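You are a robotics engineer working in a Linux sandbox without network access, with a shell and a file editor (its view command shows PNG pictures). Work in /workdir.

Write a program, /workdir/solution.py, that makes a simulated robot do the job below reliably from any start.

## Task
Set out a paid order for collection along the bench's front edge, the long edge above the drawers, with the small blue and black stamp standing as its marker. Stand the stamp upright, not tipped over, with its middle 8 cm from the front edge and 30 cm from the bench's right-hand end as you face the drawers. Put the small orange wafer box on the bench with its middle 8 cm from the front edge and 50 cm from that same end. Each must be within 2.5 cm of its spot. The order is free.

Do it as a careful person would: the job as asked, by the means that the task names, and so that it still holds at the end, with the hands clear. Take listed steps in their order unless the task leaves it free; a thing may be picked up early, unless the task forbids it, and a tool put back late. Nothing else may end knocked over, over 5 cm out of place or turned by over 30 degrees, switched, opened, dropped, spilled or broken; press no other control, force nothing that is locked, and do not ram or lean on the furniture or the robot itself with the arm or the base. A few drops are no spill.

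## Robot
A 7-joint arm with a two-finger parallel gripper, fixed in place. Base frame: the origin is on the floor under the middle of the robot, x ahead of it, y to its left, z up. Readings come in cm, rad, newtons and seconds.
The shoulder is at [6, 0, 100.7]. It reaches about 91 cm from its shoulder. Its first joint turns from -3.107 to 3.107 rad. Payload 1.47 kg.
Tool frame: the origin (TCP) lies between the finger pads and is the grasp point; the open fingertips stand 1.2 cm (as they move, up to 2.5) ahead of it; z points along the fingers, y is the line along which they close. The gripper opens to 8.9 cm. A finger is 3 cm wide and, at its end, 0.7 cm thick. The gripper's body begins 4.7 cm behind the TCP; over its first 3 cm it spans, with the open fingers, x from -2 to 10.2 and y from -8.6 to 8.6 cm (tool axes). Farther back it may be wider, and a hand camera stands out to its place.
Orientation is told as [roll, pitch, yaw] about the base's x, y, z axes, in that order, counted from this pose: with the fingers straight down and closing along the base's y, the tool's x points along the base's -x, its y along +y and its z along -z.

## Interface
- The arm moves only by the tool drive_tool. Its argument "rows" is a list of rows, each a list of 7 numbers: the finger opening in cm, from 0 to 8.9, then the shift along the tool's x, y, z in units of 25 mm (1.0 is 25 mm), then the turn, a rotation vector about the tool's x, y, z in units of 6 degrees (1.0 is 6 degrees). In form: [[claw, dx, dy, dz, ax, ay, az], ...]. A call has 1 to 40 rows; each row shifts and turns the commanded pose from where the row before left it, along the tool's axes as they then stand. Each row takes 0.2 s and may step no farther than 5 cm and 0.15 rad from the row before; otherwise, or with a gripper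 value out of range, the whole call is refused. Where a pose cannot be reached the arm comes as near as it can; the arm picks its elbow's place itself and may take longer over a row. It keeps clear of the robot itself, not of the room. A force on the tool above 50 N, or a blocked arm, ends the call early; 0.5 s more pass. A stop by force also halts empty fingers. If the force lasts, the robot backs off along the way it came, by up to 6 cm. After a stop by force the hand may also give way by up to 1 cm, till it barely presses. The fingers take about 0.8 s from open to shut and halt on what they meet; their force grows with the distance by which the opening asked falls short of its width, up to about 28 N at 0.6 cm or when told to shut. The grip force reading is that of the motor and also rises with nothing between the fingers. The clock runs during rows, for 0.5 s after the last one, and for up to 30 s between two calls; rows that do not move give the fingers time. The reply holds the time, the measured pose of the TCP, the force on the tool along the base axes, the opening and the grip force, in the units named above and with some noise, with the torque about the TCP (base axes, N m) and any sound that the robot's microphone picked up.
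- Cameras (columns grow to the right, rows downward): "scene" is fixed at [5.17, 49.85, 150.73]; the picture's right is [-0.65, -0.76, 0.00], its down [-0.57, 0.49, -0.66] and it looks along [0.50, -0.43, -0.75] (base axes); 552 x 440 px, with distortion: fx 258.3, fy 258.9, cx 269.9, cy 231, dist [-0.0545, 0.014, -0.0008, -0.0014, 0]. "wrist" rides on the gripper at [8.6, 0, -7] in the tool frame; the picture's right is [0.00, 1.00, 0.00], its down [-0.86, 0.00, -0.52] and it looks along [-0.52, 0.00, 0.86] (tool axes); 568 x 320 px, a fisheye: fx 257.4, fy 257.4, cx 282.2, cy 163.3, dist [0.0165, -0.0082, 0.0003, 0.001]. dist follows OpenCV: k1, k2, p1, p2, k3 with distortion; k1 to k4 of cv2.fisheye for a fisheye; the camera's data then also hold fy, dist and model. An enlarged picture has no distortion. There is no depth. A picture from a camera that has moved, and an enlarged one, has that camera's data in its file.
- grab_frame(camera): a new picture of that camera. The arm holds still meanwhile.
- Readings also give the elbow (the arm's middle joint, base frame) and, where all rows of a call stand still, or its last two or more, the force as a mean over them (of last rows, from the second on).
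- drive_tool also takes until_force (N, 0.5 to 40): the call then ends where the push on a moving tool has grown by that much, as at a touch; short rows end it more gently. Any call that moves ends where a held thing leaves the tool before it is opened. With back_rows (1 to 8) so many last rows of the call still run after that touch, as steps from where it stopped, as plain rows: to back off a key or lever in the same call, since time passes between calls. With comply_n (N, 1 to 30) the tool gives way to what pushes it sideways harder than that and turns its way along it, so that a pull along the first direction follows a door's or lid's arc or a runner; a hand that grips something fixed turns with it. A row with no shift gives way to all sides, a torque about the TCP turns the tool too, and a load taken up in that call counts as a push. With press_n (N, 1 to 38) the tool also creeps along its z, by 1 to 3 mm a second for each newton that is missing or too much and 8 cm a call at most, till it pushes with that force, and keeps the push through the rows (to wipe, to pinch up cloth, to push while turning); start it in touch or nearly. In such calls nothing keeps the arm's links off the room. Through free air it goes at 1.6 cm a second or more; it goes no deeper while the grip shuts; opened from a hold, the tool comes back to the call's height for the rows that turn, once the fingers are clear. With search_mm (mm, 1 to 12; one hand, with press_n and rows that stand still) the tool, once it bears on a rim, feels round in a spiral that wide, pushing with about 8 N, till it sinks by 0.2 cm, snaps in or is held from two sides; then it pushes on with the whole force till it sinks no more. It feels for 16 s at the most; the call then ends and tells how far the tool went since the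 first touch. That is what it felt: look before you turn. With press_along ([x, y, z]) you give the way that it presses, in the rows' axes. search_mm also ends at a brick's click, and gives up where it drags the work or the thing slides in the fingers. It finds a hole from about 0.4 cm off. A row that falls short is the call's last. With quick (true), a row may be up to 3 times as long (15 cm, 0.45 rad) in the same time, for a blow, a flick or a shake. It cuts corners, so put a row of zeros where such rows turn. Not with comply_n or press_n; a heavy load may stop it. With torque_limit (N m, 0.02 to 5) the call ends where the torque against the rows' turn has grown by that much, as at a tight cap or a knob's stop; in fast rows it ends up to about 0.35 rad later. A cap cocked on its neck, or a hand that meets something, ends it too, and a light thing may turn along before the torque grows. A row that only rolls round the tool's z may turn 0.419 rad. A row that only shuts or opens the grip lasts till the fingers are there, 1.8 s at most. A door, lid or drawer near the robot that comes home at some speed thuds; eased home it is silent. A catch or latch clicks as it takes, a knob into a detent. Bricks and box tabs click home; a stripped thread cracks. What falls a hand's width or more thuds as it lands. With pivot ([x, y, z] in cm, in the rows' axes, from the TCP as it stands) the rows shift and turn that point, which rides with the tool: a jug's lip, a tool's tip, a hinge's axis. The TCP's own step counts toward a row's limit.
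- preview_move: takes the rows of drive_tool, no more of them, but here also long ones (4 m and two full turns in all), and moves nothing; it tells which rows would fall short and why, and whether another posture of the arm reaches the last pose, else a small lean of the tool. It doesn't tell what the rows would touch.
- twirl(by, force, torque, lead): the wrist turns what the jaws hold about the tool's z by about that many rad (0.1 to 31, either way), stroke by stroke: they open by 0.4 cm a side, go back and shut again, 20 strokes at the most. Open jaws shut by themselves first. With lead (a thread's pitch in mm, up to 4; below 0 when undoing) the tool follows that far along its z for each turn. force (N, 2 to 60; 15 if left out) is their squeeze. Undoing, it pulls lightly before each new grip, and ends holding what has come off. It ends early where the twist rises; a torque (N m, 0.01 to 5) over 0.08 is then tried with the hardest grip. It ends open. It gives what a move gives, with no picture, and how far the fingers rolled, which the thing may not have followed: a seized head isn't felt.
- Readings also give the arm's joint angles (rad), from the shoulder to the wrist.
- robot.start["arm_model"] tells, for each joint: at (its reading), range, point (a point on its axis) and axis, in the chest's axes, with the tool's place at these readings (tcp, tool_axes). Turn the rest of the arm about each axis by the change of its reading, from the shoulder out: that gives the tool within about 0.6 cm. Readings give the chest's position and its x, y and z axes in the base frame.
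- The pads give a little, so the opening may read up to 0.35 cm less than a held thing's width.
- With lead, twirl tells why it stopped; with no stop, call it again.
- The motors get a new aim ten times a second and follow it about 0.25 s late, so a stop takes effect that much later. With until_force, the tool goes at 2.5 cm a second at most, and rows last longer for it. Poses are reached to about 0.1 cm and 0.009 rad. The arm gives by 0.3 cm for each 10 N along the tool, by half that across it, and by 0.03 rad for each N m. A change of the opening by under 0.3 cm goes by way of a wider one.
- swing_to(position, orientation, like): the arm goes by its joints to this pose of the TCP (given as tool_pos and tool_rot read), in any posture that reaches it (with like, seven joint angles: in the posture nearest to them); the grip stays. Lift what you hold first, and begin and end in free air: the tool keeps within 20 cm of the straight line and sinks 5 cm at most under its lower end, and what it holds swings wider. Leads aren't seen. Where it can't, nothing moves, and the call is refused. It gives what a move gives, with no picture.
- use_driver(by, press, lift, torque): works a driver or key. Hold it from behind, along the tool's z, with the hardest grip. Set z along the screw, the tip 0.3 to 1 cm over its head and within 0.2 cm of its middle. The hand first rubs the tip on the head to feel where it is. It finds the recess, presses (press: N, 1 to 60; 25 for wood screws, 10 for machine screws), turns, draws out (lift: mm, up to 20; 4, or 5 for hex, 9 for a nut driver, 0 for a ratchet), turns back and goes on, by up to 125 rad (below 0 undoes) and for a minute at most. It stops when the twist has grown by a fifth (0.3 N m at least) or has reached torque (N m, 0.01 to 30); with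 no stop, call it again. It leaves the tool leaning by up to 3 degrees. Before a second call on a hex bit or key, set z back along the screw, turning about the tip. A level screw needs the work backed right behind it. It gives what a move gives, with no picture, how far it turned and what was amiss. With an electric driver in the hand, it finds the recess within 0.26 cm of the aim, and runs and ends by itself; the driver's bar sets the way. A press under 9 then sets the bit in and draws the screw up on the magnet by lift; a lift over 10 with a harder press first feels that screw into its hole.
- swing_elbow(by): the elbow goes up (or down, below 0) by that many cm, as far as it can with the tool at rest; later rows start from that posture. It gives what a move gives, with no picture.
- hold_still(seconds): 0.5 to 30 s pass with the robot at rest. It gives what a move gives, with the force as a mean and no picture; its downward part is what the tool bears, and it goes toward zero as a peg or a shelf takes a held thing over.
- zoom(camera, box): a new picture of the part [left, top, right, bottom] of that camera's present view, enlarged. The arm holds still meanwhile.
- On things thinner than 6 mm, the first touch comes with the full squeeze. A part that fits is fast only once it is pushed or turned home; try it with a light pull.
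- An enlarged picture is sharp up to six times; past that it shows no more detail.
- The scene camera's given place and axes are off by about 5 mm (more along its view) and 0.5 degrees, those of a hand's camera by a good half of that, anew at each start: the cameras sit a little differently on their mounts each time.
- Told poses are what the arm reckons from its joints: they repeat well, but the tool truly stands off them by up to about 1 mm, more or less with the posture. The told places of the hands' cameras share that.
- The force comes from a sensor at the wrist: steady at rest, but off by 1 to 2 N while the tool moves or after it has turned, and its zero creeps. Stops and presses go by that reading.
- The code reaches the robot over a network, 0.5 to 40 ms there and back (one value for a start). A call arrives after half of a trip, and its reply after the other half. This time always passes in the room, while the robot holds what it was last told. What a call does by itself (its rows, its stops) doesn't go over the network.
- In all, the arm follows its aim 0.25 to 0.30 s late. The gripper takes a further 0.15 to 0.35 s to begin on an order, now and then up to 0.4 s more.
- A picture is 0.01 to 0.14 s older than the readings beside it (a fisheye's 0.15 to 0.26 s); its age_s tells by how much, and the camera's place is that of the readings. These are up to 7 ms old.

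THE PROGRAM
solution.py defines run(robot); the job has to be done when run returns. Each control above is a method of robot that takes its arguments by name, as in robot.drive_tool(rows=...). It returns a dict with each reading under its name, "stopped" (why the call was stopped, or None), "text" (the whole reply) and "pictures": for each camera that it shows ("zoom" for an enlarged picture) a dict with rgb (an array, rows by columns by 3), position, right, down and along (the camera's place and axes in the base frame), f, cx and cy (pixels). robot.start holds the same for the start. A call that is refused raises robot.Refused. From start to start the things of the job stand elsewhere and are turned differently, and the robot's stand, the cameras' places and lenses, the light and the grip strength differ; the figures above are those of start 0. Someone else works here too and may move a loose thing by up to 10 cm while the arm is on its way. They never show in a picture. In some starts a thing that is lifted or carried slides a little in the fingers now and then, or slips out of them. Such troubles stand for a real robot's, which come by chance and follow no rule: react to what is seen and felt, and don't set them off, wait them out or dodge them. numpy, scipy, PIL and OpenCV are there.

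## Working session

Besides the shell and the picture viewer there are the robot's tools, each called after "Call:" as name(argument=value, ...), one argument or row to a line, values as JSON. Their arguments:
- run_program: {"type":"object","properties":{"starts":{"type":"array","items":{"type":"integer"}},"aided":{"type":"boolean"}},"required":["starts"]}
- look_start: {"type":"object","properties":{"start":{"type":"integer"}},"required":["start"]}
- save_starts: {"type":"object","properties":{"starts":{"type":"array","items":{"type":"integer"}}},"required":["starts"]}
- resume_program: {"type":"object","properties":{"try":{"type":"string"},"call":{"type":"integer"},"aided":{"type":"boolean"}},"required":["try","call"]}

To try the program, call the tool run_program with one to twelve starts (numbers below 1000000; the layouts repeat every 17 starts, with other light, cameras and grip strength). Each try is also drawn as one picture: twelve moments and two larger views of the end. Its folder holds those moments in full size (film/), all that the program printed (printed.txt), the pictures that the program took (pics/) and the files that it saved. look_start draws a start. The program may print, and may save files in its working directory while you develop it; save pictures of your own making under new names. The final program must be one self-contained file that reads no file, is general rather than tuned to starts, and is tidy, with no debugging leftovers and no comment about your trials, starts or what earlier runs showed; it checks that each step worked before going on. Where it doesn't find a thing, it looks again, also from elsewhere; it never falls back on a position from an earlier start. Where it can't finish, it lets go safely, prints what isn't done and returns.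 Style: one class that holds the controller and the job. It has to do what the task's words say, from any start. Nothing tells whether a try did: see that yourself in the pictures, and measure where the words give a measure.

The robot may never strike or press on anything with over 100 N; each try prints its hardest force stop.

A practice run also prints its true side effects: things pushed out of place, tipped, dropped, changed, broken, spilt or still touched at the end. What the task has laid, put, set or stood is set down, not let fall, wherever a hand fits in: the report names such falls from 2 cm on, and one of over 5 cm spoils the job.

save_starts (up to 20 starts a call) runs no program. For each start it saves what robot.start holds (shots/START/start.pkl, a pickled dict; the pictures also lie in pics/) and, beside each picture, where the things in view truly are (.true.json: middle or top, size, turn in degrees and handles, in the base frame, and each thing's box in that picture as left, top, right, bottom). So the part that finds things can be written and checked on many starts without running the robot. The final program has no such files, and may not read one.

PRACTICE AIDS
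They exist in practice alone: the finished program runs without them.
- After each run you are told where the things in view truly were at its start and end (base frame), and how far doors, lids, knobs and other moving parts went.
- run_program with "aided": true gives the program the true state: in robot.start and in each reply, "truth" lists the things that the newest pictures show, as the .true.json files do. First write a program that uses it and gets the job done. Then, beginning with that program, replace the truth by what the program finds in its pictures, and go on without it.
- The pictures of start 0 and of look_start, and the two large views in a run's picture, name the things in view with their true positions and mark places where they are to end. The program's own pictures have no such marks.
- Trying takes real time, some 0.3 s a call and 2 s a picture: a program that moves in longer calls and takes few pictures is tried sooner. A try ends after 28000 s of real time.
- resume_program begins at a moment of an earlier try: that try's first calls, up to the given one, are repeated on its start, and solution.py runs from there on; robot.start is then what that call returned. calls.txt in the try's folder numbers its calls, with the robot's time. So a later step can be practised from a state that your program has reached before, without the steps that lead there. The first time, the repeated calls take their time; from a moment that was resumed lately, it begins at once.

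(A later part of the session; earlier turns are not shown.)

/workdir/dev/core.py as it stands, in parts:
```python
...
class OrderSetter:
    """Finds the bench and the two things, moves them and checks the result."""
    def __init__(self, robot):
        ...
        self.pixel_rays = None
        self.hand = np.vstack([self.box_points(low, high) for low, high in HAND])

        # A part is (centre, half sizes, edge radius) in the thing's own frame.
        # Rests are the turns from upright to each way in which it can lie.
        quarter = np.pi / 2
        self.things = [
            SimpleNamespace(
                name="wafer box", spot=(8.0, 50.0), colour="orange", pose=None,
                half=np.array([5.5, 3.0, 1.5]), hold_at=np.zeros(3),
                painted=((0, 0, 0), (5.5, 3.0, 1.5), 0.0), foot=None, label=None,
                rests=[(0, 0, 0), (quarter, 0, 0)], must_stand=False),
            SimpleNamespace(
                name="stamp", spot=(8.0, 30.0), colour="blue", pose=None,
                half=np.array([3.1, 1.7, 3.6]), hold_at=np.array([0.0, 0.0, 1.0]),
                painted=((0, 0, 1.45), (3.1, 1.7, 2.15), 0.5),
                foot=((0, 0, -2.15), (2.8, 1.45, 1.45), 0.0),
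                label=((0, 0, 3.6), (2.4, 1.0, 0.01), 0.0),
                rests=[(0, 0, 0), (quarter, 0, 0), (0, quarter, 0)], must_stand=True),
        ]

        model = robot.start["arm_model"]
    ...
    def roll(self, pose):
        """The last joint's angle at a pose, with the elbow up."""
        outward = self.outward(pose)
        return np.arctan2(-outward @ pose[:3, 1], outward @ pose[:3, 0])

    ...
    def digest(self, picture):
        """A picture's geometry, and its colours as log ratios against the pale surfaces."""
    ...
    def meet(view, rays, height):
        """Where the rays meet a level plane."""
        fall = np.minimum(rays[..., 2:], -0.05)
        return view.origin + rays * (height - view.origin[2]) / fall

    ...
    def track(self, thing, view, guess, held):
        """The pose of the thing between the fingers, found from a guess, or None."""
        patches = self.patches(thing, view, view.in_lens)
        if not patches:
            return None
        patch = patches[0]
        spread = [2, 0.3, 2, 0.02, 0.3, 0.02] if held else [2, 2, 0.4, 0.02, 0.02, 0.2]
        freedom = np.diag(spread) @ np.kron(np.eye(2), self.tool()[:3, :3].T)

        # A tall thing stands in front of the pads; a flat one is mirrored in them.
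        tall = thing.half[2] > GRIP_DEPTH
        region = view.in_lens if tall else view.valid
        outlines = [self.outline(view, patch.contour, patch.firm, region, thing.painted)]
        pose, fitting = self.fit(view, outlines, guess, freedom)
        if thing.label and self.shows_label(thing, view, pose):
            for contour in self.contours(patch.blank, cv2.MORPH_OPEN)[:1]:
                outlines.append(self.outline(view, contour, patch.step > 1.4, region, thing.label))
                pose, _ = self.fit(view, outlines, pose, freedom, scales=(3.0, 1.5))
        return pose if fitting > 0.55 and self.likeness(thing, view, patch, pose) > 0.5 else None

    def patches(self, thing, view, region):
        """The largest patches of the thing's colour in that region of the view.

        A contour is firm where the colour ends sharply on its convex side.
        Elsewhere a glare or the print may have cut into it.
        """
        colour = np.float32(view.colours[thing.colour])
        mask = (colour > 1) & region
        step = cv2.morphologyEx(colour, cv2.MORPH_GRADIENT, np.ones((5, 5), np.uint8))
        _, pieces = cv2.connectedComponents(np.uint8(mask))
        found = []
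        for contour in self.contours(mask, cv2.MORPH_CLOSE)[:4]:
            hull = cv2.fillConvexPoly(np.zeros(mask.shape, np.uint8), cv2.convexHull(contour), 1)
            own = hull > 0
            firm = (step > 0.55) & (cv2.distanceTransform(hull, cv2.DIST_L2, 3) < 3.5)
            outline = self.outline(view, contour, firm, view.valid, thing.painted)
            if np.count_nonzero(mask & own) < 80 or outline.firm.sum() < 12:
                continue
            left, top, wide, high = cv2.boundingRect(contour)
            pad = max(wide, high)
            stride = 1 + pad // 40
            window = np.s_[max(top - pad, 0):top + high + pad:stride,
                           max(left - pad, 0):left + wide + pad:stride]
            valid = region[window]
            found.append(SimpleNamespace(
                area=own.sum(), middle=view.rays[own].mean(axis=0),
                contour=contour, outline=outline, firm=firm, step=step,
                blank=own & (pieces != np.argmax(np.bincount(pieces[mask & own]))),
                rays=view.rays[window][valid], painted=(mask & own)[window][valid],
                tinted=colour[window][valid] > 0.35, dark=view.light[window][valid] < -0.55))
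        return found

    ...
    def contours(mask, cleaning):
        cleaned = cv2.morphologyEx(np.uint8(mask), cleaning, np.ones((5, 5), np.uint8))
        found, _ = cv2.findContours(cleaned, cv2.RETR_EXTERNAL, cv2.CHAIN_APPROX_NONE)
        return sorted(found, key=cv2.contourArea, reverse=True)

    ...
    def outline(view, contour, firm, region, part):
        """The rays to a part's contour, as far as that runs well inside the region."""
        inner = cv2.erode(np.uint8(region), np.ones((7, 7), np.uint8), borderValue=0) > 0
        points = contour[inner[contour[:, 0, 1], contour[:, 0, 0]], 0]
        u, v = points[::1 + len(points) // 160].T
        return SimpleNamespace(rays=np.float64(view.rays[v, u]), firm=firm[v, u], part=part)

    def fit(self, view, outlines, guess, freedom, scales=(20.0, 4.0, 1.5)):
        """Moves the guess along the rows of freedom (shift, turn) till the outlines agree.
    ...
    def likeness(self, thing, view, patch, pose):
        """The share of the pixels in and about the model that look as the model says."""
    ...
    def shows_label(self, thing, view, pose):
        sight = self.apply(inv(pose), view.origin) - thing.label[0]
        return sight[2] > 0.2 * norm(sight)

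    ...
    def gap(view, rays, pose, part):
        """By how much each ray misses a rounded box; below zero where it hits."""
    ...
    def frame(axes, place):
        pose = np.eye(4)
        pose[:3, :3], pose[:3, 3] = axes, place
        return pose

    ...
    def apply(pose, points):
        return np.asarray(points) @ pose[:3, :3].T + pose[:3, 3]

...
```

```bash
cd /workdir && sed -n 340,615p dev/core.py
```

```text
            spare = np.abs(along @ thing.pose[:3, :3]) @ thing.half - 3.0
            shifts = (0.0, spare, -spare) if spare > 1 else (0.0,)
            outward = np.sign(across @ self.outward(thing.pose))
            for lean, cant in product(np.radians(np.arange(-55, 56, 5)), (0.0, 0.13, 0.26)):
                square = straight @ self.turn([0, lean, 0])
                axes = self.turn(-outward * cant * along) @ square
                drop = np.abs(axes[2]) @ [1.5, width / 2 + 0.7, FINGERTIP]
                for shift in shifts:
                    point = middle + shift * along
                    point[2] = max(point[2], top - GRIP_DEPTH, self.height + drop + 0.5)
                    cost = effort + abs(lean) + 5 * cant + 0.2 * abs(shift)
                    held = inv(self.frame(square, point)) @ thing.pose
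                    yield cost, self.frame(axes, point), held, width

    def goals(self, thing, spot):
        """(cost, pose) for the thing on the spot, neatest first: square to the edge."""
        rest = np.eye(3)
        if not thing.must_stand and abs(thing.pose[2, 2]) < 0.5:
            rest = self.turn(thing.rests[1])
        found = []
        for yaw in np.radians(np.arange(0, 360, 30)):
            axes = self.turn(yaw * UP) @ rest
            goal = self.bench @ self.frame(axes, [*spot, np.abs(rest[2]) @ thing.half])
            body = self.apply(goal, self.box_points(-thing.half, thing.half))
            if self.avoids_others(body, thing):
                found.append((0.8 * abs(np.sin(yaw)) + 0.1 * self.angle(goal, thing.pose), goal))
        return sorted(found, key=lambda entry: entry[0])

    def way(self, thing, held, grasp, place):
        """(cost, tool poses) of a low way over the bench that goes round what stands on it."""
        first, last = self.shifted(grasp, CARRY * UP), self.shifted(place, CARRY * UP)
        body = self.apply(held, self.box_points(-thing.half, thing.half))
        span = (last - first)[:3, 3]
        sideways = np.cross(UP, span) / max(norm(span[:2]), 1e-6)
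        halfway = self.between(first, last, self.roll(first), count=2)[1]
        best = (np.inf, None)
        for swerve in (0, 8, -8, 16, -16):
            cost = 0.03 * abs(swerve)
            if cost >= best[0]:
                break
            middle = self.shifted(halfway, swerve * sideways)
            if swerve and self.apply(inv(self.bench), middle[:3, 3])[:2].min() < 5:
                continue
            poses = (self.between(first, middle, self.roll(first), count=4)[1:]
                     + self.between(middle, last, self.roll(middle), count=4)[1:])
            if all(self.reachable(pose) and self.hand_is_free(pose, thing)
                   and self.avoids_others(self.apply(pose, body), thing, 0.8) for pose in poses):
                cost += max(self.crowding(self.apply(pose, body)) for pose in poses)
                if cost < best[0]:
                    direct = not swerve and norm(span) < 14 and self.angle(first, last) < 0.8
                    best = (cost, [first, last] if direct else [first, middle, last])
        return best

    def can_work_at(self, pose, thing):
        poses = (pose, self.shifted(pose, CARRY * UP), self.backed(pose, NEAR))
        return (all(self.reachable(p) for p in poses)
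                and all(self.hand_is_free(p, thing) for p in poses))

    def reachable(self, pose):
        return (-pose[2, 2] > np.cos(STEEPEST) and self.overreach(pose) <= 0
                and abs(self.roll(pose)) < ROLL_LIMIT)

    def hand_is_free(self, pose, thing):
        points = self.apply(pose, self.hand)
        return points[:, 2].min() > self.height + 0.3 and self.avoids_others(points, thing)

    def avoids_others(self, points, thing, margin=1.5):
        for other in self.things:
            if other is not thing and other.pose is not None:
                outside = np.maximum(np.abs(self.apply(inv(other.pose), points)) - other.half, 0)
                if norm(outside, axis=1).min() < margin:
                    return False
        return True

    def crowding(self, points):
        """A cost for the points that lie on clutter in every survey view that shows them."""
        shown = np.zeros(len(points))
        covered = np.zeros(len(points))
        for view, mask in self.clutter:
            rows, columns, valid = self.pixels(view, points)
            shown += valid
            covered += valid & mask[rows, columns]
        count = np.count_nonzero((shown >= 2) & (covered == shown))
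        return 0.5 * np.sqrt(count)

    def overreach(self, pose):
        """By how much the wrist would lie beyond the stretched arm."""
        span = pose[:3, 3] - self.shoulder
        along = span @ pose[:3, 2]
        aside = norm(span - along * pose[:3, 2])
        return np.hypot(along - self.wrist_behind, aside - self.wrist_aside) - self.reach

    def roll(self, pose):
        """The last joint's angle at a pose, with the elbow up."""
        outward = self.outward(pose)
        return np.arctan2(-outward @ pose[:3, 1], outward @ pose[:3, 0])

    def outward(self, pose):
        span = (pose[:3, 3] - self.shoulder) * [1, 1, 0]
        return span / norm(span)

    def hover(self, pose, distance=HOVER):
        """A pose that far above, drawn back along the fingers and kept within reach."""
        above = self.backed(pose, distance)
        above[2, 3] = pose[2, 3] + distance
        return self.shifted(above, -1.1 * max(self.overreach(above), 0) * self.outward(above))

    # ------------------------------------------------------------------- motion

    def tool(self):
        axes = Rotation.from_euler("xyz", self.state["tool_rot"]).as_matrix() @ FINGERS_DOWN
        return self.frame(axes, self.state["tool_pos"])

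    def move(self, target, step, **options):
        """Drives straight to a pose, step cm a row; tells whether it got there unhindered."""
        poses = self.between(self.tool(), target, self.state["joint angles"][6], step=step)
        rows = []
        for before, after in zip(poses, poses[1:]):
            change = inv(before) @ after
            spin = Rotation.from_matrix(change[:3, :3]).as_rotvec(degrees=True)
            rows.append([self.claw, *(change[:3, 3] / 2.5).tolist(), *(spin / 6).tolist()])
        rows.append([self.claw, 0, 0, 0, 0, 0, 0])
        for first in range(0, len(rows), 40):
            self.state = self.robot.drive_tool(rows=rows[first:first + 40], **options)
            if self.state["stopped"]:
                return False
        return self.arrived(target)

    def travel(self, target):
        """A move through free air; where the posture is what stops it, the arm changes that."""
        if self.move(target, 3.5):
            return
        if self.state["stopped"]:
            raise RuntimeError(f"the arm was stopped ({self.state['stopped']})")
        tool = self.tool()
        clear = self.hover(tool, max(self.shoulder[2] + 8 - tool[2, 3], 0))
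        self.move(clear, 3.5)
        self.swing(self.hover(target, max(self.shoulder[2] + 8 - target[2, 3], 0)))
        if not self.move(target, 3.5):
            raise RuntimeError("the arm did not get to where it was sent")

    def swing(self, target):
        """Goes by the joints to a pose high over the bench, ending with the elbow up."""
        outward = self.outward(target)
        like = [np.arctan2(outward[1], outward[0]), 0, 0, 1.9, 0, 0.9, self.roll(target)]
        angles = Rotation.from_matrix(target[:3, :3] @ FINGERS_DOWN).as_euler("xyz")
        self.state = self.robot.swing_to(position=target[:3, 3].tolist(),
                                         orientation=angles.tolist(),
                                         like=[float(angle) for angle in like])
        if not self.arrived(target):
            raise RuntimeError("the arm did not get to where it was swung")

    def arrived(self, target):
        tool = self.tool()
        return norm((tool - target)[:3, 3]) < 0.6 and self.angle(tool, target) < 0.05

    def grip(self, opening):
        self.claw = opening
        self.state = self.robot.drive_tool(rows=[[opening, 0, 0, 0, 0, 0, 0]] * 2)

    def between(self, start, end, roll, step=None, count=None):
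        """Even steps from start to end, rolling the way round that the last joint allows."""
        axis = np.cross(start[:3, 2], end[:3, 2])
        tip = axis / max(norm(axis), 1e-9) * np.arctan2(norm(axis), start[:3, 2] @ end[:3, 2])
        rest = (self.turn(tip) @ start[:3, :3]).T @ end[:3, :3]
        twist = np.arctan2(rest[1, 0], rest[0, 0])
        twist += 2 * np.pi * round((self.roll(end) - roll - twist) / (2 * np.pi))
        span = (end - start)[:3, 3]
        if count is None:
            count = 1 + int(max(norm(span) / step, np.hypot(twist, norm(tip)) / 0.13))
        return [self.frame(self.turn(s * tip) @ start[:3, :3] @ self.turn(s * twist * UP),
                           start[:3, 3] + s * span) for s in np.linspace(0, 1, count + 1)]

    def looking(self, heading, lean):
        """Tool axes with the camera on the far side and the fingers leaning that way."""
        return self.turn((heading + np.pi) * UP) @ FINGERS_DOWN @ self.turn([0, lean, 0])

    def look_from(self, inward, along):
        """A view straight down on that place of the bench."""
        heading = np.arctan2(self.bench[1, 0], self.bench[0, 0])
        place = self.apply(self.bench, [inward - 4, along, 30])
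        self.travel(self.hover(self.frame(self.looking(heading, 0.58), place), 0))
        return self.look()

    # ----------------------------------------------------------------- pictures

    def look(self):
        return self.digest(self.robot.grab_frame(camera="wrist")["pictures"]["wrist"])

    def digest(self, picture):
        """A picture's geometry, and its colours as log ratios against the pale surfaces."""
        axes = np.column_stack([picture["right"], picture["down"], picture["along"]])
        view = SimpleNamespace(origin=np.array(picture["position"]), axes=axes, lens=picture)
        own_rays = self.camera_rays(picture)
        view.rays = own_rays @ axes.T.astype(np.float32)
        view.in_lens = own_rays[..., 2] > own_rays[round(picture["cy"]), 8, 2]
        view.valid = view.in_lens & ~self.finger_mask(view)

        smooth = cv2.GaussianBlur(np.float32(picture["rgb"]), (0, 0), 0.8)
        red, green, blue = cv2.split(np.log(smooth + 8))
        view.glare = smooth.min(axis=2) > 235
        usable = view.valid & ~view.glare
        pale = usable & (green >= np.median(green[usable]))
        view.red, view.blue, view.light = (
            layer - np.median(layer[pale]) for layer in (red - green, blue - green, green))
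        view.red[view.glare] = view.blue[view.glare] = 0
        view.colours = {
            "orange": np.minimum(view.red / 0.28, -view.blue / 0.12),
            "blue": np.minimum(view.blue, view.blue - view.red) / 0.2,
        }
        return view

    def camera_rays(self, picture):
        if self.pixel_rays is None:
            rows, columns = picture["rgb"].shape[:2]
            grid = np.dstack(np.meshgrid(np.arange(columns), np.arange(rows))).astype(float)
            matrix = np.array([[picture["f"], 0, picture["cx"]],
                               [0, picture["fy"], picture["cy"]], [0, 0, 1]])
            flat = cv2.fisheye.undistortPoints(
                grid.reshape(-1, 1, 2), matrix, np.array(picture["dist"], float))
            rays = np.dstack([flat.reshape(rows, columns, 2), np.ones((rows, columns))])
            self.pixel_rays = np.float32(rays / norm(rays, axis=2, keepdims=True))
        return self.pixel_rays

    def finger_mask(self, view):
        width = round(self.state["width"], 1)
        if width not in self.finger_masks:
            tip = np.interp(width, [3.0, 6.0, OPEN], [2.5, FINGERTIP, 1.2])
            parts = []
            for side in (1, -1):
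                parts.append(((0, side * (width / 2 + 0.6), tip - 3), (1.9, 1.0, 3.4), 0))
                parts.append(((0, side * (width / 2 + 2.2), tip - 6.5), (2.2, 2.6, 2.6), 0))
            self.finger_masks[width] = np.any(
                [self.gap(view, view.rays, self.tool(), part) < 0 for part in parts], axis=0)
        return self.finger_masks[width]

    def project(self, view, points):
        x, y, z = np.moveaxis((points - view.origin) @ view.axes, -1, 0)
        radius = np.hypot(x, y) + 1e-9
        angle = np.minimum(np.arctan2(radius, z), 1.5)
        scale = angle * np.polyval([*view.lens["dist"][::-1], 1], angle ** 2) / radius
        return (np.float32(view.lens["cx"] + view.lens["f"] * scale * x),
                np.float32(view.lens["cy"] + view.lens["fy"] * scale * y))

    def pixels(self, view, points):
        """Rows and columns where the points appear, and whether the view shows them."""
        u, v = (np.rint(value).astype(int) for value in self.project(view, points))
        rows = np.clip(v, 0, view.valid.shape[0] - 1)
        columns = np.clip(u, 0, view.valid.shape[1] - 1)
        return rows, columns, (rows == v) & (columns == u) & view.valid[rows, columns]

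    def sample(self, view, layer, points):
        """A layer's values at a grid of points; NaN where the view does not show them."""
        layer = np.float32(np.where(view.valid, layer, np.nan))
        return cv2.remap(layer, *self.project(view, points), cv2.INTER_LINEAR, borderValue=np.nan)

    @staticmethod
    def meet(view, rays, height):
        """Where the rays meet a level plane."""
        fall = np.minimum(rays[..., 2:], -0.05)
        return view.origin + rays * (height - view.origin[2]) / fall

    # ---------------------------------------------------------------- the bench

    def find_bench(self, views):
        """Measures the top's height, by its colours and then its fine pattern, and the corner."""
        lowest_camera = min(view.origin[2] for view in views)
        warmth = [np.clip(view.red - view.blue, -0.4, 0.4) for view in views]
        self.bench = None
        self.height = self.match_height(views, warmth, 3, lowest_camera - np.arange(20, 70, 1.0))
        self.bench = self.find_corner(views)
        if self.bench is not None:
            pattern = [view.light for view in views]
            self.height = self.match_height(views, pattern, 1, self.height + np.arange(-6, 3, 0.15))
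            self.bench = self.find_corner(views)
        return self.bench is not None
```

```bash
cd /workdir && cat dev/off.py dev/trk.py dev/m.py dev/vis.py
```

```text
import sys,pickle,glob,time,numpy as np,cv2
sys.path.insert(0,'dev'); from core import *
np.set_printoptions(precision=2,suppress=True,linewidth=200)
NM={'wafer box':'wafer box','stamp':'self-inking stamp'}
def err(j,t,pose,tr):
    y=(np.degrees(np.arctan2(pose[1,0],pose[0,0]))-tr['yaw']+90)%180-90
    return np.r_[pose[:3,3]-tr['centre'],y,np.degrees(np.arccos(min(1,pose[2,2])))-tr['tilt']]
E={}
for d in sorted(glob.glob(sys.argv[1])):
    L=pickle.load(open(d+'/log.pkl','rb'))
    j=OrderSetter(SimpleNamespace(start=pickle.load(open('shots/0/start.pkl','rb'))))
    V=[]
    for e in L: j.state=e['st']; V.append(j.digest(e['pic']))
    c=np.array([t for t in L[0]['truth'] if t['name']=='bench corner'][0]['top'])-[10,37,0]
    t0=time.time(); ok=j.find_bench(V[:3]); t1=time.time()-t0
    c2=j.find_corner(V[-1:])
    print(d,ok,j.height,None if not ok else (j.bench[:3,3]-c,np.degrees(j.bench[1,0]).round(2)),None if c2 is None else (c2[:3,3]-c,np.degrees(c2[1,0]).round(2)),round(t1,1))
    for e,v in zip(L,V):
        j.state=e['st']; k=e['tag'].split()[0]
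        for t in j.things:
            tr=[x for x in e['truth'] if x['name']==NM[t.name]]
            if not tr: continue
            tr=tr[0]; own=NM[t.name] in e['tag']; t0=time.time()
            if k in('around','shut','lifted','over','down'):
                if not own: continue
                if k=='around': held=inv(j.tool())@j.frame(j.turn([0,0,np.radians(tr['yaw'])]),tr['centre'])
                p=j.track(t,v,j.tool()@held,k!='around')
            else: p=j.locate(t,v)
            E.setdefault((t.name,k,own),[]).append((None if p is None else err(j,t,p,tr),time.time()-t0,d))
for k,v in sorted(E.items()):
    g=np.array([e for e,_,_ in v if e is not None])
    print(k,len(g),'/',len(v),'mean',g.mean(0) if len(g) else '','max',abs(g).max(0) if len(g) else '','t',round(np.mean([t for _,t,_ in v]),2),[d.split('start')[1] for e,_,d in v if e is None])
import sys; sys.path.insert(0,'dev'); from vis import *
np.set_printoptions(precision=2,suppress=True,linewidth=200)
R=[]
for d in sorted(glob.glob('runs/003_*')):
    L=pickle.load(open(d+'/log.pkl','rb'))
    j=OrderSetter(SimpleNamespace(start=pickle.load(open('shots/0/start.pkl','rb')))); t=j.things[1]; f0=j.fit; last={}
    def f(v,o,g,fr,**k):
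        r=f0(v,o,g,fr,**k); last.update(o=o,r=r); return r
    j.fit=f
    for e in L:
        k=e['tag'].split()[0]
        if k not in('around','shut','lifted','over','down') or 'stamp' not in e['tag']: continue
        j.state=e['st']; v=j.digest(e['pic']); tr=[x for x in e['truth'] if x['name']==NM[t.name]][0]; g=j.frame(j.turn([0,0,np.radians(tr['yaw'])]),tr['centre'])
        if k=='around': held=inv(j.tool())@g; continue
        ok=j.track(t,v,j.tool()@held,True) is not None; p,fit=last['r']
        im=np.uint8(np.clip(v.lens['rgb'][:,:,::-1]*1.6,0,255)); im=cv2.resize(im,None,fx=2,fy=2)
        for part in (t.painted,t.foot,t.label): cv2.drawContours(im,[c*2 for c in cv2.findContours(np.uint8(j.gap(v,v.rays,p,part)<0),0,1)[0]],-1,(0,255,255),1)
        for o in last['o']:
            r,c,_=j.pixels(v,v.origin+o.rays)
            for a,b,ff in zip(r,c,o.firm): cv2.circle(im,(int(b*2),int(a*2)),1,(0,255,0) if ff else (0,0,255),-1)
        R.append((abs(np.degrees(np.arccos(min(1,p[2,2])))-tr['tilt']),d[-7:],k,ok,round(fit,2),round(j.likeness(t,v,j.patches(t,v,v.in_lens)[0],p),2),p[:3,3]-g[:3,3],im[220:,368:768]))
R.sort(key=lambda r:-r[0]-100*(not r[3]))
for r in R[:8]: print(r[:-1])
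print('fit',np.percentile([r[4] for r in R],[0,10,50]),'like',np.percentile([r[5] for r in R],[0,10,50]))
cv2.imwrite('dev/m.png',np.vstack([np.hstack([r[-1] for r in R[i:i+4]]) for i in (0,4)]))
import sys,glob,cv2,numpy as np
d=sys.argv[1]; fs=sorted(glob.glob(d+'/pics/*_wrist.png')+glob.glob(d+'/pics/*_zoom.png'))
a=int(sys.argv[2]) if len(sys.argv)>2 else 0; b=int(sys.argv[3]) if len(sys.argv)>3 else a+12
ims=[]
for f in fs[a:b]:
    im=cv2.imread(f); s=min(568/im.shape[1],320/im.shape[0]); im=cv2.resize(im,None,fx=s,fy=s)
    c=np.zeros((320,568,3),np.uint8); c[:im.shape[0],:im.shape[1]]=im; cv2.putText(c,f.split('/')[-1][:3],(5,20),0,0.7,(0,0,255),2); ims.append(c)
while len(ims)%3: ims.append(ims[0]*0)
cv2.imwrite('dev/m.png',np.vstack([np.hstack(ims[i:i+3]) for i in range(0,len(ims),3)])); print(len(fs))
import sys,pickle,glob,time,numpy as np,cv2
sys.path.insert(0,'dev'); from core import *
NM={'wafer box':'wafer box','stamp':'self-inking stamp'}
def draw(j,v,t,poses,im=None):
    im=v.lens['rgb'][:,:,::-1].copy() if im is None else im
    cv2.drawContours(im,cv2.findContours(np.uint8(v.valid),1,1)[0],-1,(255,0,255),1)
    for p,c in poses:
        if p is None: continue
        for part in (t.painted,t.foot,t.label):
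            if part: cv2.drawContours(im,cv2.findContours(np.uint8(j.gap(v,v.rays,p,part)<0),0,1)[0],-1,c,1)
    for pa in j.patches(t,v,v.in_lens):
      for o in [pa.outline]+([]):
        r,c,_=j.pixels(v,v.origin+o.rays)
        for a,b,f in zip(r,c,o.firm): cv2.circle(im,(int(b),int(a)),1,(0,255,0) if f else (0,0,255),-1)
    return im
def save(ims):
    while len(ims)%3: ims.append(ims[0]*0)
    cv2.imwrite('dev/m.png',np.vstack([np.hstack(ims[i:i+3]) for i in range(0,len(ims),3)]))
if __name__=='__main__':
  ims=[]
  for a in sys.argv[1:]:
    d,tag,k=a.split(':'); L=pickle.load(open(f'runs/003_start{d}/log.pkl','rb'))
    j=OrderSetter(SimpleNamespace(start=pickle.load(open('shots/0/start.pkl','rb')))); t=j.things[int(k)]
    c=np.array([t for t in L[0]['truth'] if t['name']=='bench corner'][0]['top'])-[10,37,0]; j.height=80; j.bench=j.frame(np.eye(3),c)
    e=[e for e in L if e['tag'].startswith(tag) and (' ' not in e['tag'] or NM[t.name] in e['tag'])][0]
    j.state=e['st']; v=j.digest(e['pic']); tr=[x for x in e['truth'] if x['name']==NM[t.name]][0]
    g=j.frame(j.turn([0,0,np.radians(tr['yaw'])]),tr['centre'])
    p=j.track(t,v,g,True) if tag in('shut','over','lifted') else j.locate(t,v)
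    ims.append(draw(j,v,t,[(g,(255,255,0)),(p,(0,255,255))]))
  save(ims)
```

```bash
cd /workdir && python -c "
import sys; sys.path.insert(0,'dev'); from ed import ed
ed(('0.8 * abs(np.sin(yaw))','0.8 * abs(np.cos(yaw))'),('neatest first: square to the edge.','neatest first: lengthwise along the edge.'))
" && python dev/m.py runs/004_start10 0 6 && grep -o 'tool_pos: [^|]*\|joint angles: [^|]*\|elbow: [^|]*' runs/004_start16/dev.txt | paste - - - | head -50
```

```text
22
tool_pos: [37.46, -21.4, 110.71] 	joint angles: [-0.681, -0.319, 0.066, 1.963, 0.023, 1.499, 2.524] 	elbow: [2.92, 2.9, 130.19]
tool_pos: [49.98, -20.0, 110.7] 	joint angles: [-0.084, -0.503, -0.384, 2.428, 0.438, 0.452, -0.824] 	elbow: [-4.0, -1.09, 128.71]
tool_pos: [50.11, 4.94, 110.78] 	joint angles: [-0.234, -0.696, 0.36, 2.602, 0.321, 0.365, -0.101] 	elbow: [-8.18, 5.31, 126.3]
tool_pos: [50.01, 30.06, 110.68] 	joint angles: [-0.595, -0.691, 1.136, 2.222, 0.255, 0.515, 0.508] 	elbow: [-5.41, 13.5, 124.7]
tool_pos: [59.97, -10.93, 110.15] 	joint angles: [-0.52, -0.166, 0.265, 2.053, 0.284, 0.7, -0.412] 	elbow: [6.79, 1.09, 130.4]
tool_pos: [71.52, 22.49, 95.13] 	joint angles: [-0.286, 0.806, 0.602, 1.283, 0.506, 1.059, -1.656] 	elbow: [30.0, -3.99, 117.89]
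tool_pos: [71.25, 27.42, 86.88] 	joint angles: [-0.195, 0.946, 0.599, 1.29, 0.492, 0.915, -1.716] 	elbow: [32.4, -2.19, 114.29]
tool_pos: [71.28, 31.99, 83.13] 	joint angles: [-0.108, 1.045, 0.6, 1.237, 0.49, 0.826, -1.709] 	elbow: [33.7, 0.01, 111.68]
tool_pos: [71.28, 31.99, 83.16] 	joint angles: [-0.108, 1.044, 0.6, 1.237, 0.49, 0.826, -1.709] 	elbow: [33.7, 0.01, 111.68]
tool_pos: [71.25, 32.17, 86.15] 	joint angles: [-0.103, 0.993, 0.595, 1.232, 0.476, 0.862, -1.663] 	elbow: [33.1, 0.18, 113.09]
tool_pos: [66.85, 27.56, 86.11] 	joint angles: [0.07, 0.548, 0.419, 1.922, 0.7, 0.08, -1.1] 	elbow: [25.22, 3.5, 123.19]
tool_pos: [62.43, 23.15, 86.14] 	joint angles: [0.798, 0.552, -0.117, 2.065, 1.23, -0.508, -0.634] 	elbow: [20.29, 13.69, 122.9]
tool_pos: [62.44, 23.45, 85.51] 	joint angles: [0.785, 0.571, -0.099, 2.072, 1.176, -0.534, -0.578] 	elbow: [20.69, 13.9, 122.5]
tool_pos: [62.45, 23.47, 83.62] 	joint angles: [0.756, 0.614, -0.075, 2.079, 1.098, -0.56, -0.496] 	elbow: [21.71, 14.19, 121.58] 
tool_pos: [62.43, 23.46, 83.61] 	joint angles: [0.757, 0.614, -0.075, 2.079, 1.1, -0.56, -0.497] 	elbow: [21.61, 14.21, 121.6] 
tool_pos: [62.42, 23.46, 83.6] 	joint angles: [0.757, 0.614, -0.075, 2.08, 1.098, -0.56, -0.496] 	elbow: [21.61, 14.21, 121.6]
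tool_pos: [57.74, 23.52, 87.42] 	joint angles: [0.84, 0.443, -0.072, 2.211, 1.25, -0.586, -0.599] 	elbow: [17.79, 12.6, 124.91]
tool_pos: [53.92, 23.59, 94.65] 	joint angles: [0.897, 0.232, -0.045, 2.192, 1.648, -0.62, -1.018] 	elbow: [13.61, 9.1, 128.0]
tool_pos: [63.72, 10.24, 95.77] 	joint angles: [-0.429, 1.157, 1.613, 1.332, 1.635, -1.464, -3.06] 	elbow: [32.5, -6.41, 112.71] 
tool_pos: [60.15, 10.28, 104.25] 	joint angles: [-0.436, 1.101, 1.799, 1.311, 1.642, -1.653, -3.061] 	elbow: [31.4, -6.2, 115.03] 
tool_pos: [68.91, -1.35, 108.69] 	joint angles: [-0.042, 0.709, 0.054, 0.681, -0.038, 1.752, -1.604] 	elbow: [29.0, -0.71, 119.5]
tool_pos: [71.96, -1.4, 96.62] 	joint angles: [-0.058, 0.723, 0.063, 1.012, -0.038, 1.408, -1.599] 	elbow: [29.29, -0.99, 119.21]
tool_pos: [72.35, -1.17, 90.87] 	joint angles: [-0.023, 0.747, 0.007, 1.134, -0.002, 1.258, -1.578] 	elbow: [29.7, -0.5, 118.6]
tool_pos: [72.4, -1.16, 84.76] 	joint angles: [-0.023, 0.801, 0.009, 1.218, -0.01, 1.126, -1.571] 	elbow: [30.71, -0.51, 117.31]
tool_pos: [72.4, -1.16, 84.76] 	joint angles: [-0.023, 0.801, 0.009, 1.218, -0.01, 1.126, -1.571] 	elbow: [30.71, -0.51, 117.31]
tool_pos: [72.37, -1.1, 87.72] 	joint angles: [-0.028, 0.77, 0.016, 1.187, -0.007, 1.185, -1.583] 	elbow: [30.1, -0.6, 118.08]
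tool_pos: [72.4, -1.12, 87.67] 	joint angles: [-0.028, 0.77, 0.016, 1.187, -0.009, 1.185, -1.581] 	elbow: [30.2, -0.59, 118.1] 
tool_pos: [72.4, -1.13, 87.66] 	joint angles: [-0.028, 0.77, 0.016, 1.187, -0.009, 1.185, -1.581] 	elbow: [30.2, -0.59, 118.1]
tool_pos: [72.37, -1.17, 93.66] 	joint angles: [-0.031, 0.742, 0.021, 1.065, -0.01, 1.337, -1.581] 	elbow: [29.6, -0.61, 118.79]
tool_pos: [72.35, -1.18, 94.66] 	joint angles: [-0.031, 0.742, 0.021, 1.037, -0.01, 1.365, -1.581] 	elbow: [29.6, -0.61, 118.79]
tool_pos: [62.45, 11.29, 110.03] 	joint angles: [0.283, -0.075, -0.047, 1.97, -0.225, 0.689, 0.379] 	elbow: [9.01, 0.61, 130.29]
tool_pos: [72.47, -1.69, 96.67] 	joint angles: [0.096, 0.773, -0.236, 0.939, 0.168, 1.45, 1.491] 	elbow: [30.09, 1.11, 118.11]
tool_pos: [72.05, -1.51, 90.69] 	joint angles: [0.124, 0.745, -0.237, 1.161, 0.166, 1.251, 1.475] 	elbow: [29.61, 1.7, 118.79]
tool_pos: [72.16, -1.6, 84.64] 	joint angles: [0.124, 0.801, -0.227, 1.241, 0.178, 1.119, 1.456] 	elbow: [30.61, 1.93, 117.39]
tool_pos: [72.19, -1.65, 84.68] 	joint angles: [0.119, 0.808, -0.223, 1.227, 0.182, 1.133, 1.454] 	elbow: [30.7, 1.82, 117.29]
tool_pos: [72.11, -1.61, 87.79] 	joint angles: [0.126, 0.766, -0.234, 1.211, 0.171, 1.182, 1.468] 	elbow: [30.0, 1.79, 118.3]
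tool_pos: [67.23, 0.75, 87.66] 	joint angles: [0.087, 0.564, -0.098, 1.529, 0.063, 1.051, 0.761] 	elbow: [26.11, 1.3, 122.7]
tool_pos: [62.32, 3.15, 87.71] 	joint angles: [0.023, 0.4, 0.037, 1.782, -0.016, 0.958, 0.079] 	elbow: [22.19, 0.58, 125.71]
tool_pos: [62.39, 3.33, 86.41] 	joint angles: [0.026, 0.408, 0.04, 1.815, -0.026, 0.899, 0.061] 	elbow: [22.4, 0.61, 125.5]
tool_pos: [62.46, 3.32, 84.76] 	joint angles: [0.026, 0.435, 0.038, 1.826, -0.026, 0.862, 0.061] 	elbow: [23.08, 0.61, 125.12] 
tool_pos: [62.44, 3.32, 84.76] 	joint angles: [0.026, 0.435, 0.038, 1.826, -0.026, 0.862, 0.061] 	elbow: [23.08, 0.61, 125.12] 
tool_pos: [62.42, 3.33, 84.76] 	joint angles: [0.028, 0.433, 0.037, 1.829, -0.03, 0.859, 0.066] 	elbow: [23.01, 0.7, 125.11]
tool_pos: [62.24, 3.39, 90.8] 	joint angles: [0.028, 0.347, 0.04, 1.772, -0.024, 1.002, 0.063] 	elbow: [20.93, 0.6, 126.51]
tool_pos: [62.19, 3.33, 94.6] 	joint angles: [0.026, 0.309, 0.04, 1.71, -0.021, 1.1, 0.059] 	elbow: [19.9, 0.59, 127.0]
tool_pos: [62.33, 11.16, 110.11] 	joint angles: [0.124, -0.079, 0.103, 1.969, -0.185, 0.696, 0.344] 	elbow: [8.81, 0.9, 130.31]
```

View /workdir/dev/m.png

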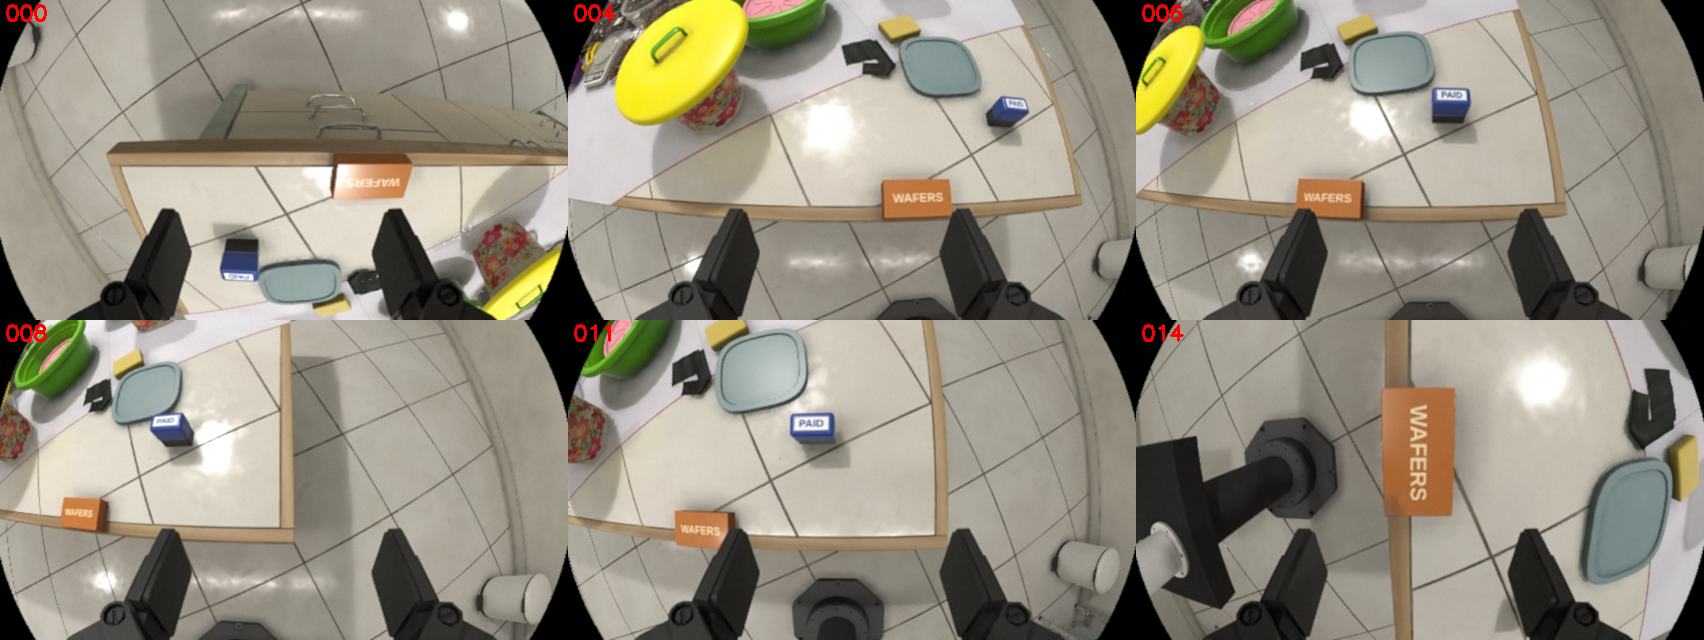

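```bash
cd /workdir && cat > dev/fp.py <<'E'
import sys; sys.path.insert(0,'dev'); from vis import *
np.set_printoptions(precision=2,suppress=True,linewidth=200)
R={}
for d in sorted(glob.glob('runs/003_*')):
    L=pickle.load(open(d+'/log.pkl','rb'))
    j=OrderSetter(SimpleNamespace(start=pickle.load(open('shots/0/start.pkl','rb'))))
    c=np.array([t for t in L[0]['truth'] if t['name']=='bench corner'][0]['top'])-[10,37,0]; j.height=80; j.bench=j.frame(np.eye(3),c)
    last={}
    for e in L:
        for x in e['truth']: last[x['name']]=x
    for e in L:
        j.state=e['st']; v=j.digest(e['pic'])
        for t in j.things:
            tr=[x for x in e['truth'] if x['name']==NM[t.name]]
            for pa in j.patches(t,v,v.valid):
                true=False
                if tr:
                    dd=np.array(tr[0]['centre'])-v.origin; m=pa.middle/norm(pa.middle); true=norm(np.cross(dd,m))<6
                foot=j.meet(v,pa.middle,80+t.half[2]); inw,al,_=j.apply(inv(j.bench),foot)
                area=pa.area*(norm(foot-v.origin)/v.lens['f'])**2; faces=4*t.half*np.roll(t.half,1)
                if min(inw,al)<-3 or not 0.4*faces.min()<area<1.5*faces.sum(): continue
                own=cv2.fillConvexPoly(np.zeros(v.valid.shape,np.uint8),cv2.convexHull(pa.contour),1)>0
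                m=own&(v.colours[t.colour]>1)
                hue=np.arctan2(-v.blue,v.red)[m] if t.colour=='orange' else np.arctan2(-v.red,v.blue)[m]
                R.setdefault((t.name,true),[]).append([np.median(v.red[m]),np.median(v.blue[m]),np.median(hue),np.subtract(*np.percentile(hue,[80,20])),m.sum()/own.sum(),inw,al])
for k,v in R.items():
    v=np.array(v); print(k,len(v)); print(np.percentile(v,[0,2,10,50,90,98,100],axis=0))
E
python dev/fp.py
```

```text
('wafer box', np.True_) 196
[[  0.3   -0.84   0.31   0.03   0.5    2.25  33.82]
 [  0.34  -0.57   0.76   0.04   0.54   2.39  35.41]
 [  0.37  -0.5    0.79   0.06   0.69   3.06  39.75]
 [  0.41  -0.47   0.84   0.1    0.83   8.18  48.24]
 [  0.43  -0.39   0.88   0.12   0.88  16.61  53.09]
 [  0.43  -0.35   0.99   0.25   0.96  17.43  58.35]
 [  0.64  -0.2    1.2    0.33   0.98  26.18 100.1 ]]
('stamp', np.True_) 155
[[-0.33  0.27  0.18  0.04  0.33  4.71  6.01]
 [-0.25  0.28  0.2   0.05  0.37  7.56  6.78]
 [-0.21  0.39  0.32  0.05  0.65  8.    8.26]
 [-0.17  0.47  0.35  0.1   0.73 16.52 25.29]
 [-0.12  0.53  0.38  0.14  0.99 19.49 31.06]
 [-0.06  0.57  0.42  0.16  1.   20.51 41.58]
 [-0.05  0.64  0.47  0.17  1.   21.01 43.28]]
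('wafer box', np.False_) 108
[[  0.35  -0.34   0.27   0.15   0.28  17.41  36.54]
 [  0.37  -0.3    0.28   0.17   0.29  19.22  40.42]
 [  0.38  -0.28   0.35   0.24   0.36  20.37  41.75]
 [  0.41  -0.21   0.47   0.34   0.49  27.25  81.63]
 [  0.56  -0.17   0.61   0.42   0.62  63.35  90.12]
 [  0.61  -0.16   0.66   0.45   0.81  68.54 120.21]
 [  0.72  -0.16   0.7    0.49   0.89  76.34 137.32]]
```

```bash
cd /workdir && sed -i 's/np.median(hue),np.subtract/np.mean(np.abs(np.arctan2(v.blue,v.red)[m]-(-0.85 if t.colour=="orange" else 1.9))<0.2),np.subtract/' dev/fp.py && python dev/fp.py && python dev/trk.py
```

```text
('wafer box', np.True_) 196
[[  0.3   -0.84   0.06   0.03   0.5    2.25  33.82]
 [  0.34  -0.57   0.45   0.04   0.54   2.39  35.41]
 [  0.37  -0.5    0.91   0.06   0.69   3.06  39.75]
 [  0.41  -0.47   0.98   0.1    0.83   8.18  48.24]
 [  0.43  -0.39   1.     0.12   0.88  16.61  53.09]
 [  0.43  -0.35   1.     0.25   0.96  17.43  58.35]
 [  0.64  -0.2    1.     0.33   0.98  26.18 100.1 ]]
('stamp', np.True_) 155
[[-0.33  0.27  0.81  0.04  0.33  4.71  6.01]
 [-0.25  0.28  0.9   0.05  0.37  7.56  6.78]
 [-0.21  0.39  0.98  0.05  0.65  8.    8.26]
 [-0.17  0.47  1.    0.1   0.73 16.52 25.29]
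 [-0.12  0.53  1.    0.14  0.99 19.49 31.06]
 [-0.06  0.57  1.    0.16  1.   20.51 41.58]
 [-0.05  0.64  1.    0.17  1.   21.01 43.28]]
('wafer box', np.False_) 108
[[  0.35  -0.34   0.04   0.15   0.28  17.41  36.54]
 [  0.37  -0.3    0.05   0.17   0.29  19.22  40.42]
 [  0.38  -0.28   0.08   0.24   0.36  20.37  41.75]
 [  0.41  -0.21   0.2    0.34   0.49  27.25  81.63]
 [  0.56  -0.17   0.39   0.42   0.62  63.35  90.12]
 [  0.61  -0.16   0.46   0.45   0.81  68.54 120.21]
 [  0.72  -0.16   0.54   0.49   0.89  76.34 137.32]]
(np.float64(11.836949960545669), '_start6', 'down', True, np.float64(0.73), np.float64(0.76), array([-0.01, -0.91,  2.27]))
(np.float64(11.585109169824655), '_start6', 'over', True, np.float64(0.72), np.float64(0.75), array([-0.13, -0.93,  2.22]))
(np.float64(5.822877942816652), 'start10', 'lifted', True, np.float64(0.68), np.float64(0.88), array([-0.09, -0.31,  1.05]))
(np.float64(5.487116131944371), 'start10', 'shut', True, np.float64(0.69), np.float64(0.88), array([-0.02, -0.28,  1.  ]))
(np.float64(5.391121332885062), '_start6', 'shut', True, np.float64(0.7), np.float64(0.88), array([ 0.18, -0.38,  1.24]))
(np.float64(5.229726992470397), 'start10', 'over', True, np.float64(0.77), np.float64(0.91), array([ 0.01, -0.23,  0.87]))
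(np.float64(5.128791228997101), 'start10', 'down', True, np.float64(0.83), np.float64(0.9), array([ 0.02, -0.21,  0.89]))
(np.float64(5.089355901146174), '_start6', 'lifted', True, np.float64(0.77), np.float64(0.89), array([ 0.26, -0.32,  1.18]))
fit [0.68 0.73 0.92] like [0.75 0.88 0.9 ]
```

View /workdir/dev/m.png

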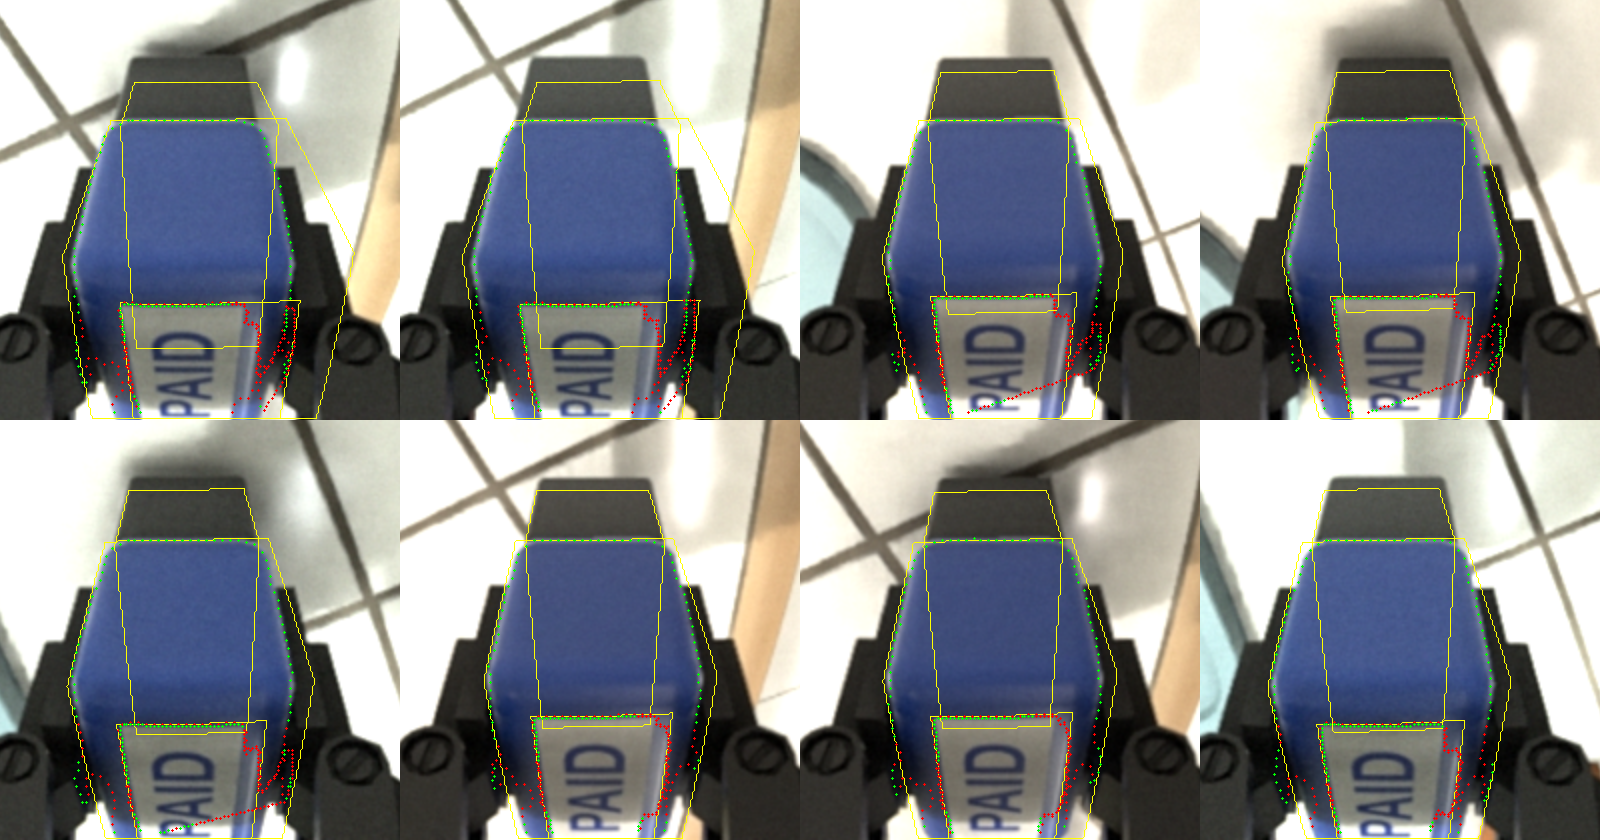

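```bash
cd /workdir && cp dev/core.py dev/core_v1.py && cat > /tmp/e.py <<'E'
import sys; sys.path.insert(0,'dev'); from ed import ed
ed(('name="wafer box", spot=(8.0, 50.0), colour="orange", pose=None,','name="wafer box", spot=(8.0, 50.0), colour="orange", hue=-0.85, pose=None,'),
('name="stamp", spot=(8.0, 30.0), colour="blue", pose=None,','name="stamp", spot=(8.0, 30.0), colour="blue", hue=1.9, pose=None,'),
('''        mask = (colour > 1) & region
''','''        mask = (colour > 1) & region
        in_hue = np.abs(np.arctan2(view.blue, view.red) - thing.hue) < 0.2
'''),
('''            if np.count_nonzero(mask & own) < 80 or outline.firm.sum() < 12:
''','''            paint = in_hue[mask & own]
            if len(paint) < 80 or paint.mean() < 0.5 or outline.firm.sum() < 12:
'''),
('''        if thing.label and self.shows_label(thing, view, pose):
            for contour in self.contours(patch.blank, cv2.MORPH_OPEN)[:1]:
                outlines.append(self.outline(view, contour, patch.step > 1.4, region, thing.label))
                pose, _ = self.fit(view, outlines, pose, freedom, scales=(3.0, 1.5))
        return pose if fitting > 0.55 and self.likeness(thing, view, patch, pose) > 0.5 else None
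''','''        outlines += self.detail_outlines(thing, view, patch, pose)
        if len(outlines) > 1:
            pose, _ = self.fit(view, outlines, pose, freedom, scales=(6.0, 1.5))
        return pose if fitting > 0.55 and self.likeness(thing, view, patch, pose) > 0.5 else None

    def detail_outlines(self, thing, view, patch, pose):
        """The sharp edges of the label and the foot, near where the pose expects them."""
        details = []
        if thing.label and self.shows_label(thing, view, pose):
            details.append((thing.label, patch.blank, (patch.step > 1.4) & (patch.depth > 6)))
        if thing.foot:
            sharp = cv2.morphologyEx(view.light, cv2.MORPH_GRADIENT, np.ones((5, 5), np.uint8)) > 0.6
            apart = cv2.dilate(patch.depth, np.ones((9, 9), np.uint8)) == 0
            details.append((thing.foot, view.light < -0.6, sharp & apart))
        outlines = []
        for part, mask, firm in details:
            region = view.in_lens if part is thing.label else view.valid
            region = region & (self.gap(view, view.rays, pose, part) < 1.0)
            for contour in self.contours(mask & region, cv2.MORPH_OPEN)[:1]:
                contour = contour[firm[contour[:, 0, 1], contour[:, 0, 0]]]
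                outlines.append(self.outline(view, contour, firm, region, part))
        return outlines
'''),
('''            firm = (step > 0.55) & (cv2.distanceTransform(hull, cv2.DIST_L2, 3) < 3.5)
''','''            depth = cv2.distanceTransform(hull, cv2.DIST_L2, 3)
            firm = (step > 0.55) & (depth < 3.5)
'''),
('contour=contour, outline=outline, firm=firm, step=step,','contour=contour, outline=outline, firm=firm, step=step, depth=depth,'),
)
E
python /tmp/e.py && python dev/trk.py
```

```text
(np.float64(3.6197197363916933), '_start1', 'down', True, np.float64(0.82), np.float64(0.89), array([-0.06, -0.06,  0.43]))
(np.float64(3.444616322313285), 'start13', 'down', True, np.float64(0.78), np.float64(0.91), array([ 0.06, -0.2 ,  0.21]))
(np.float64(2.870970403944526), '_start3', 'over', True, np.float64(0.93), np.float64(0.87), array([-0.23, -0.21,  0.21]))
(np.float64(2.7617869298429167), 'start10', 'shut', True, np.float64(0.86), np.float64(0.92), array([ 0.07, -0.09,  0.57]))
(np.float64(2.670906039001879), '_start4', 'down', True, np.float64(0.81), np.float64(0.91), array([ 0.17, -0.2 ,  0.45]))
(np.float64(2.4744100811507588), '_start3', 'down', True, np.float64(0.93), np.float64(0.89), array([-0.24, -0.2 ,  0.21]))
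(np.float64(2.233978530002667), '_start5', 'shut', True, np.float64(0.9), np.float64(0.92), array([ 0.07, -0.44, -0.  ]))
(np.float64(2.1367353066168593), 'start13', 'shut', True, np.float64(0.96), np.float64(0.93), array([0.14, 0.04, 0.45]))
fit [0.71 0.8  0.92] like [0.87 0.9  0.92]
```

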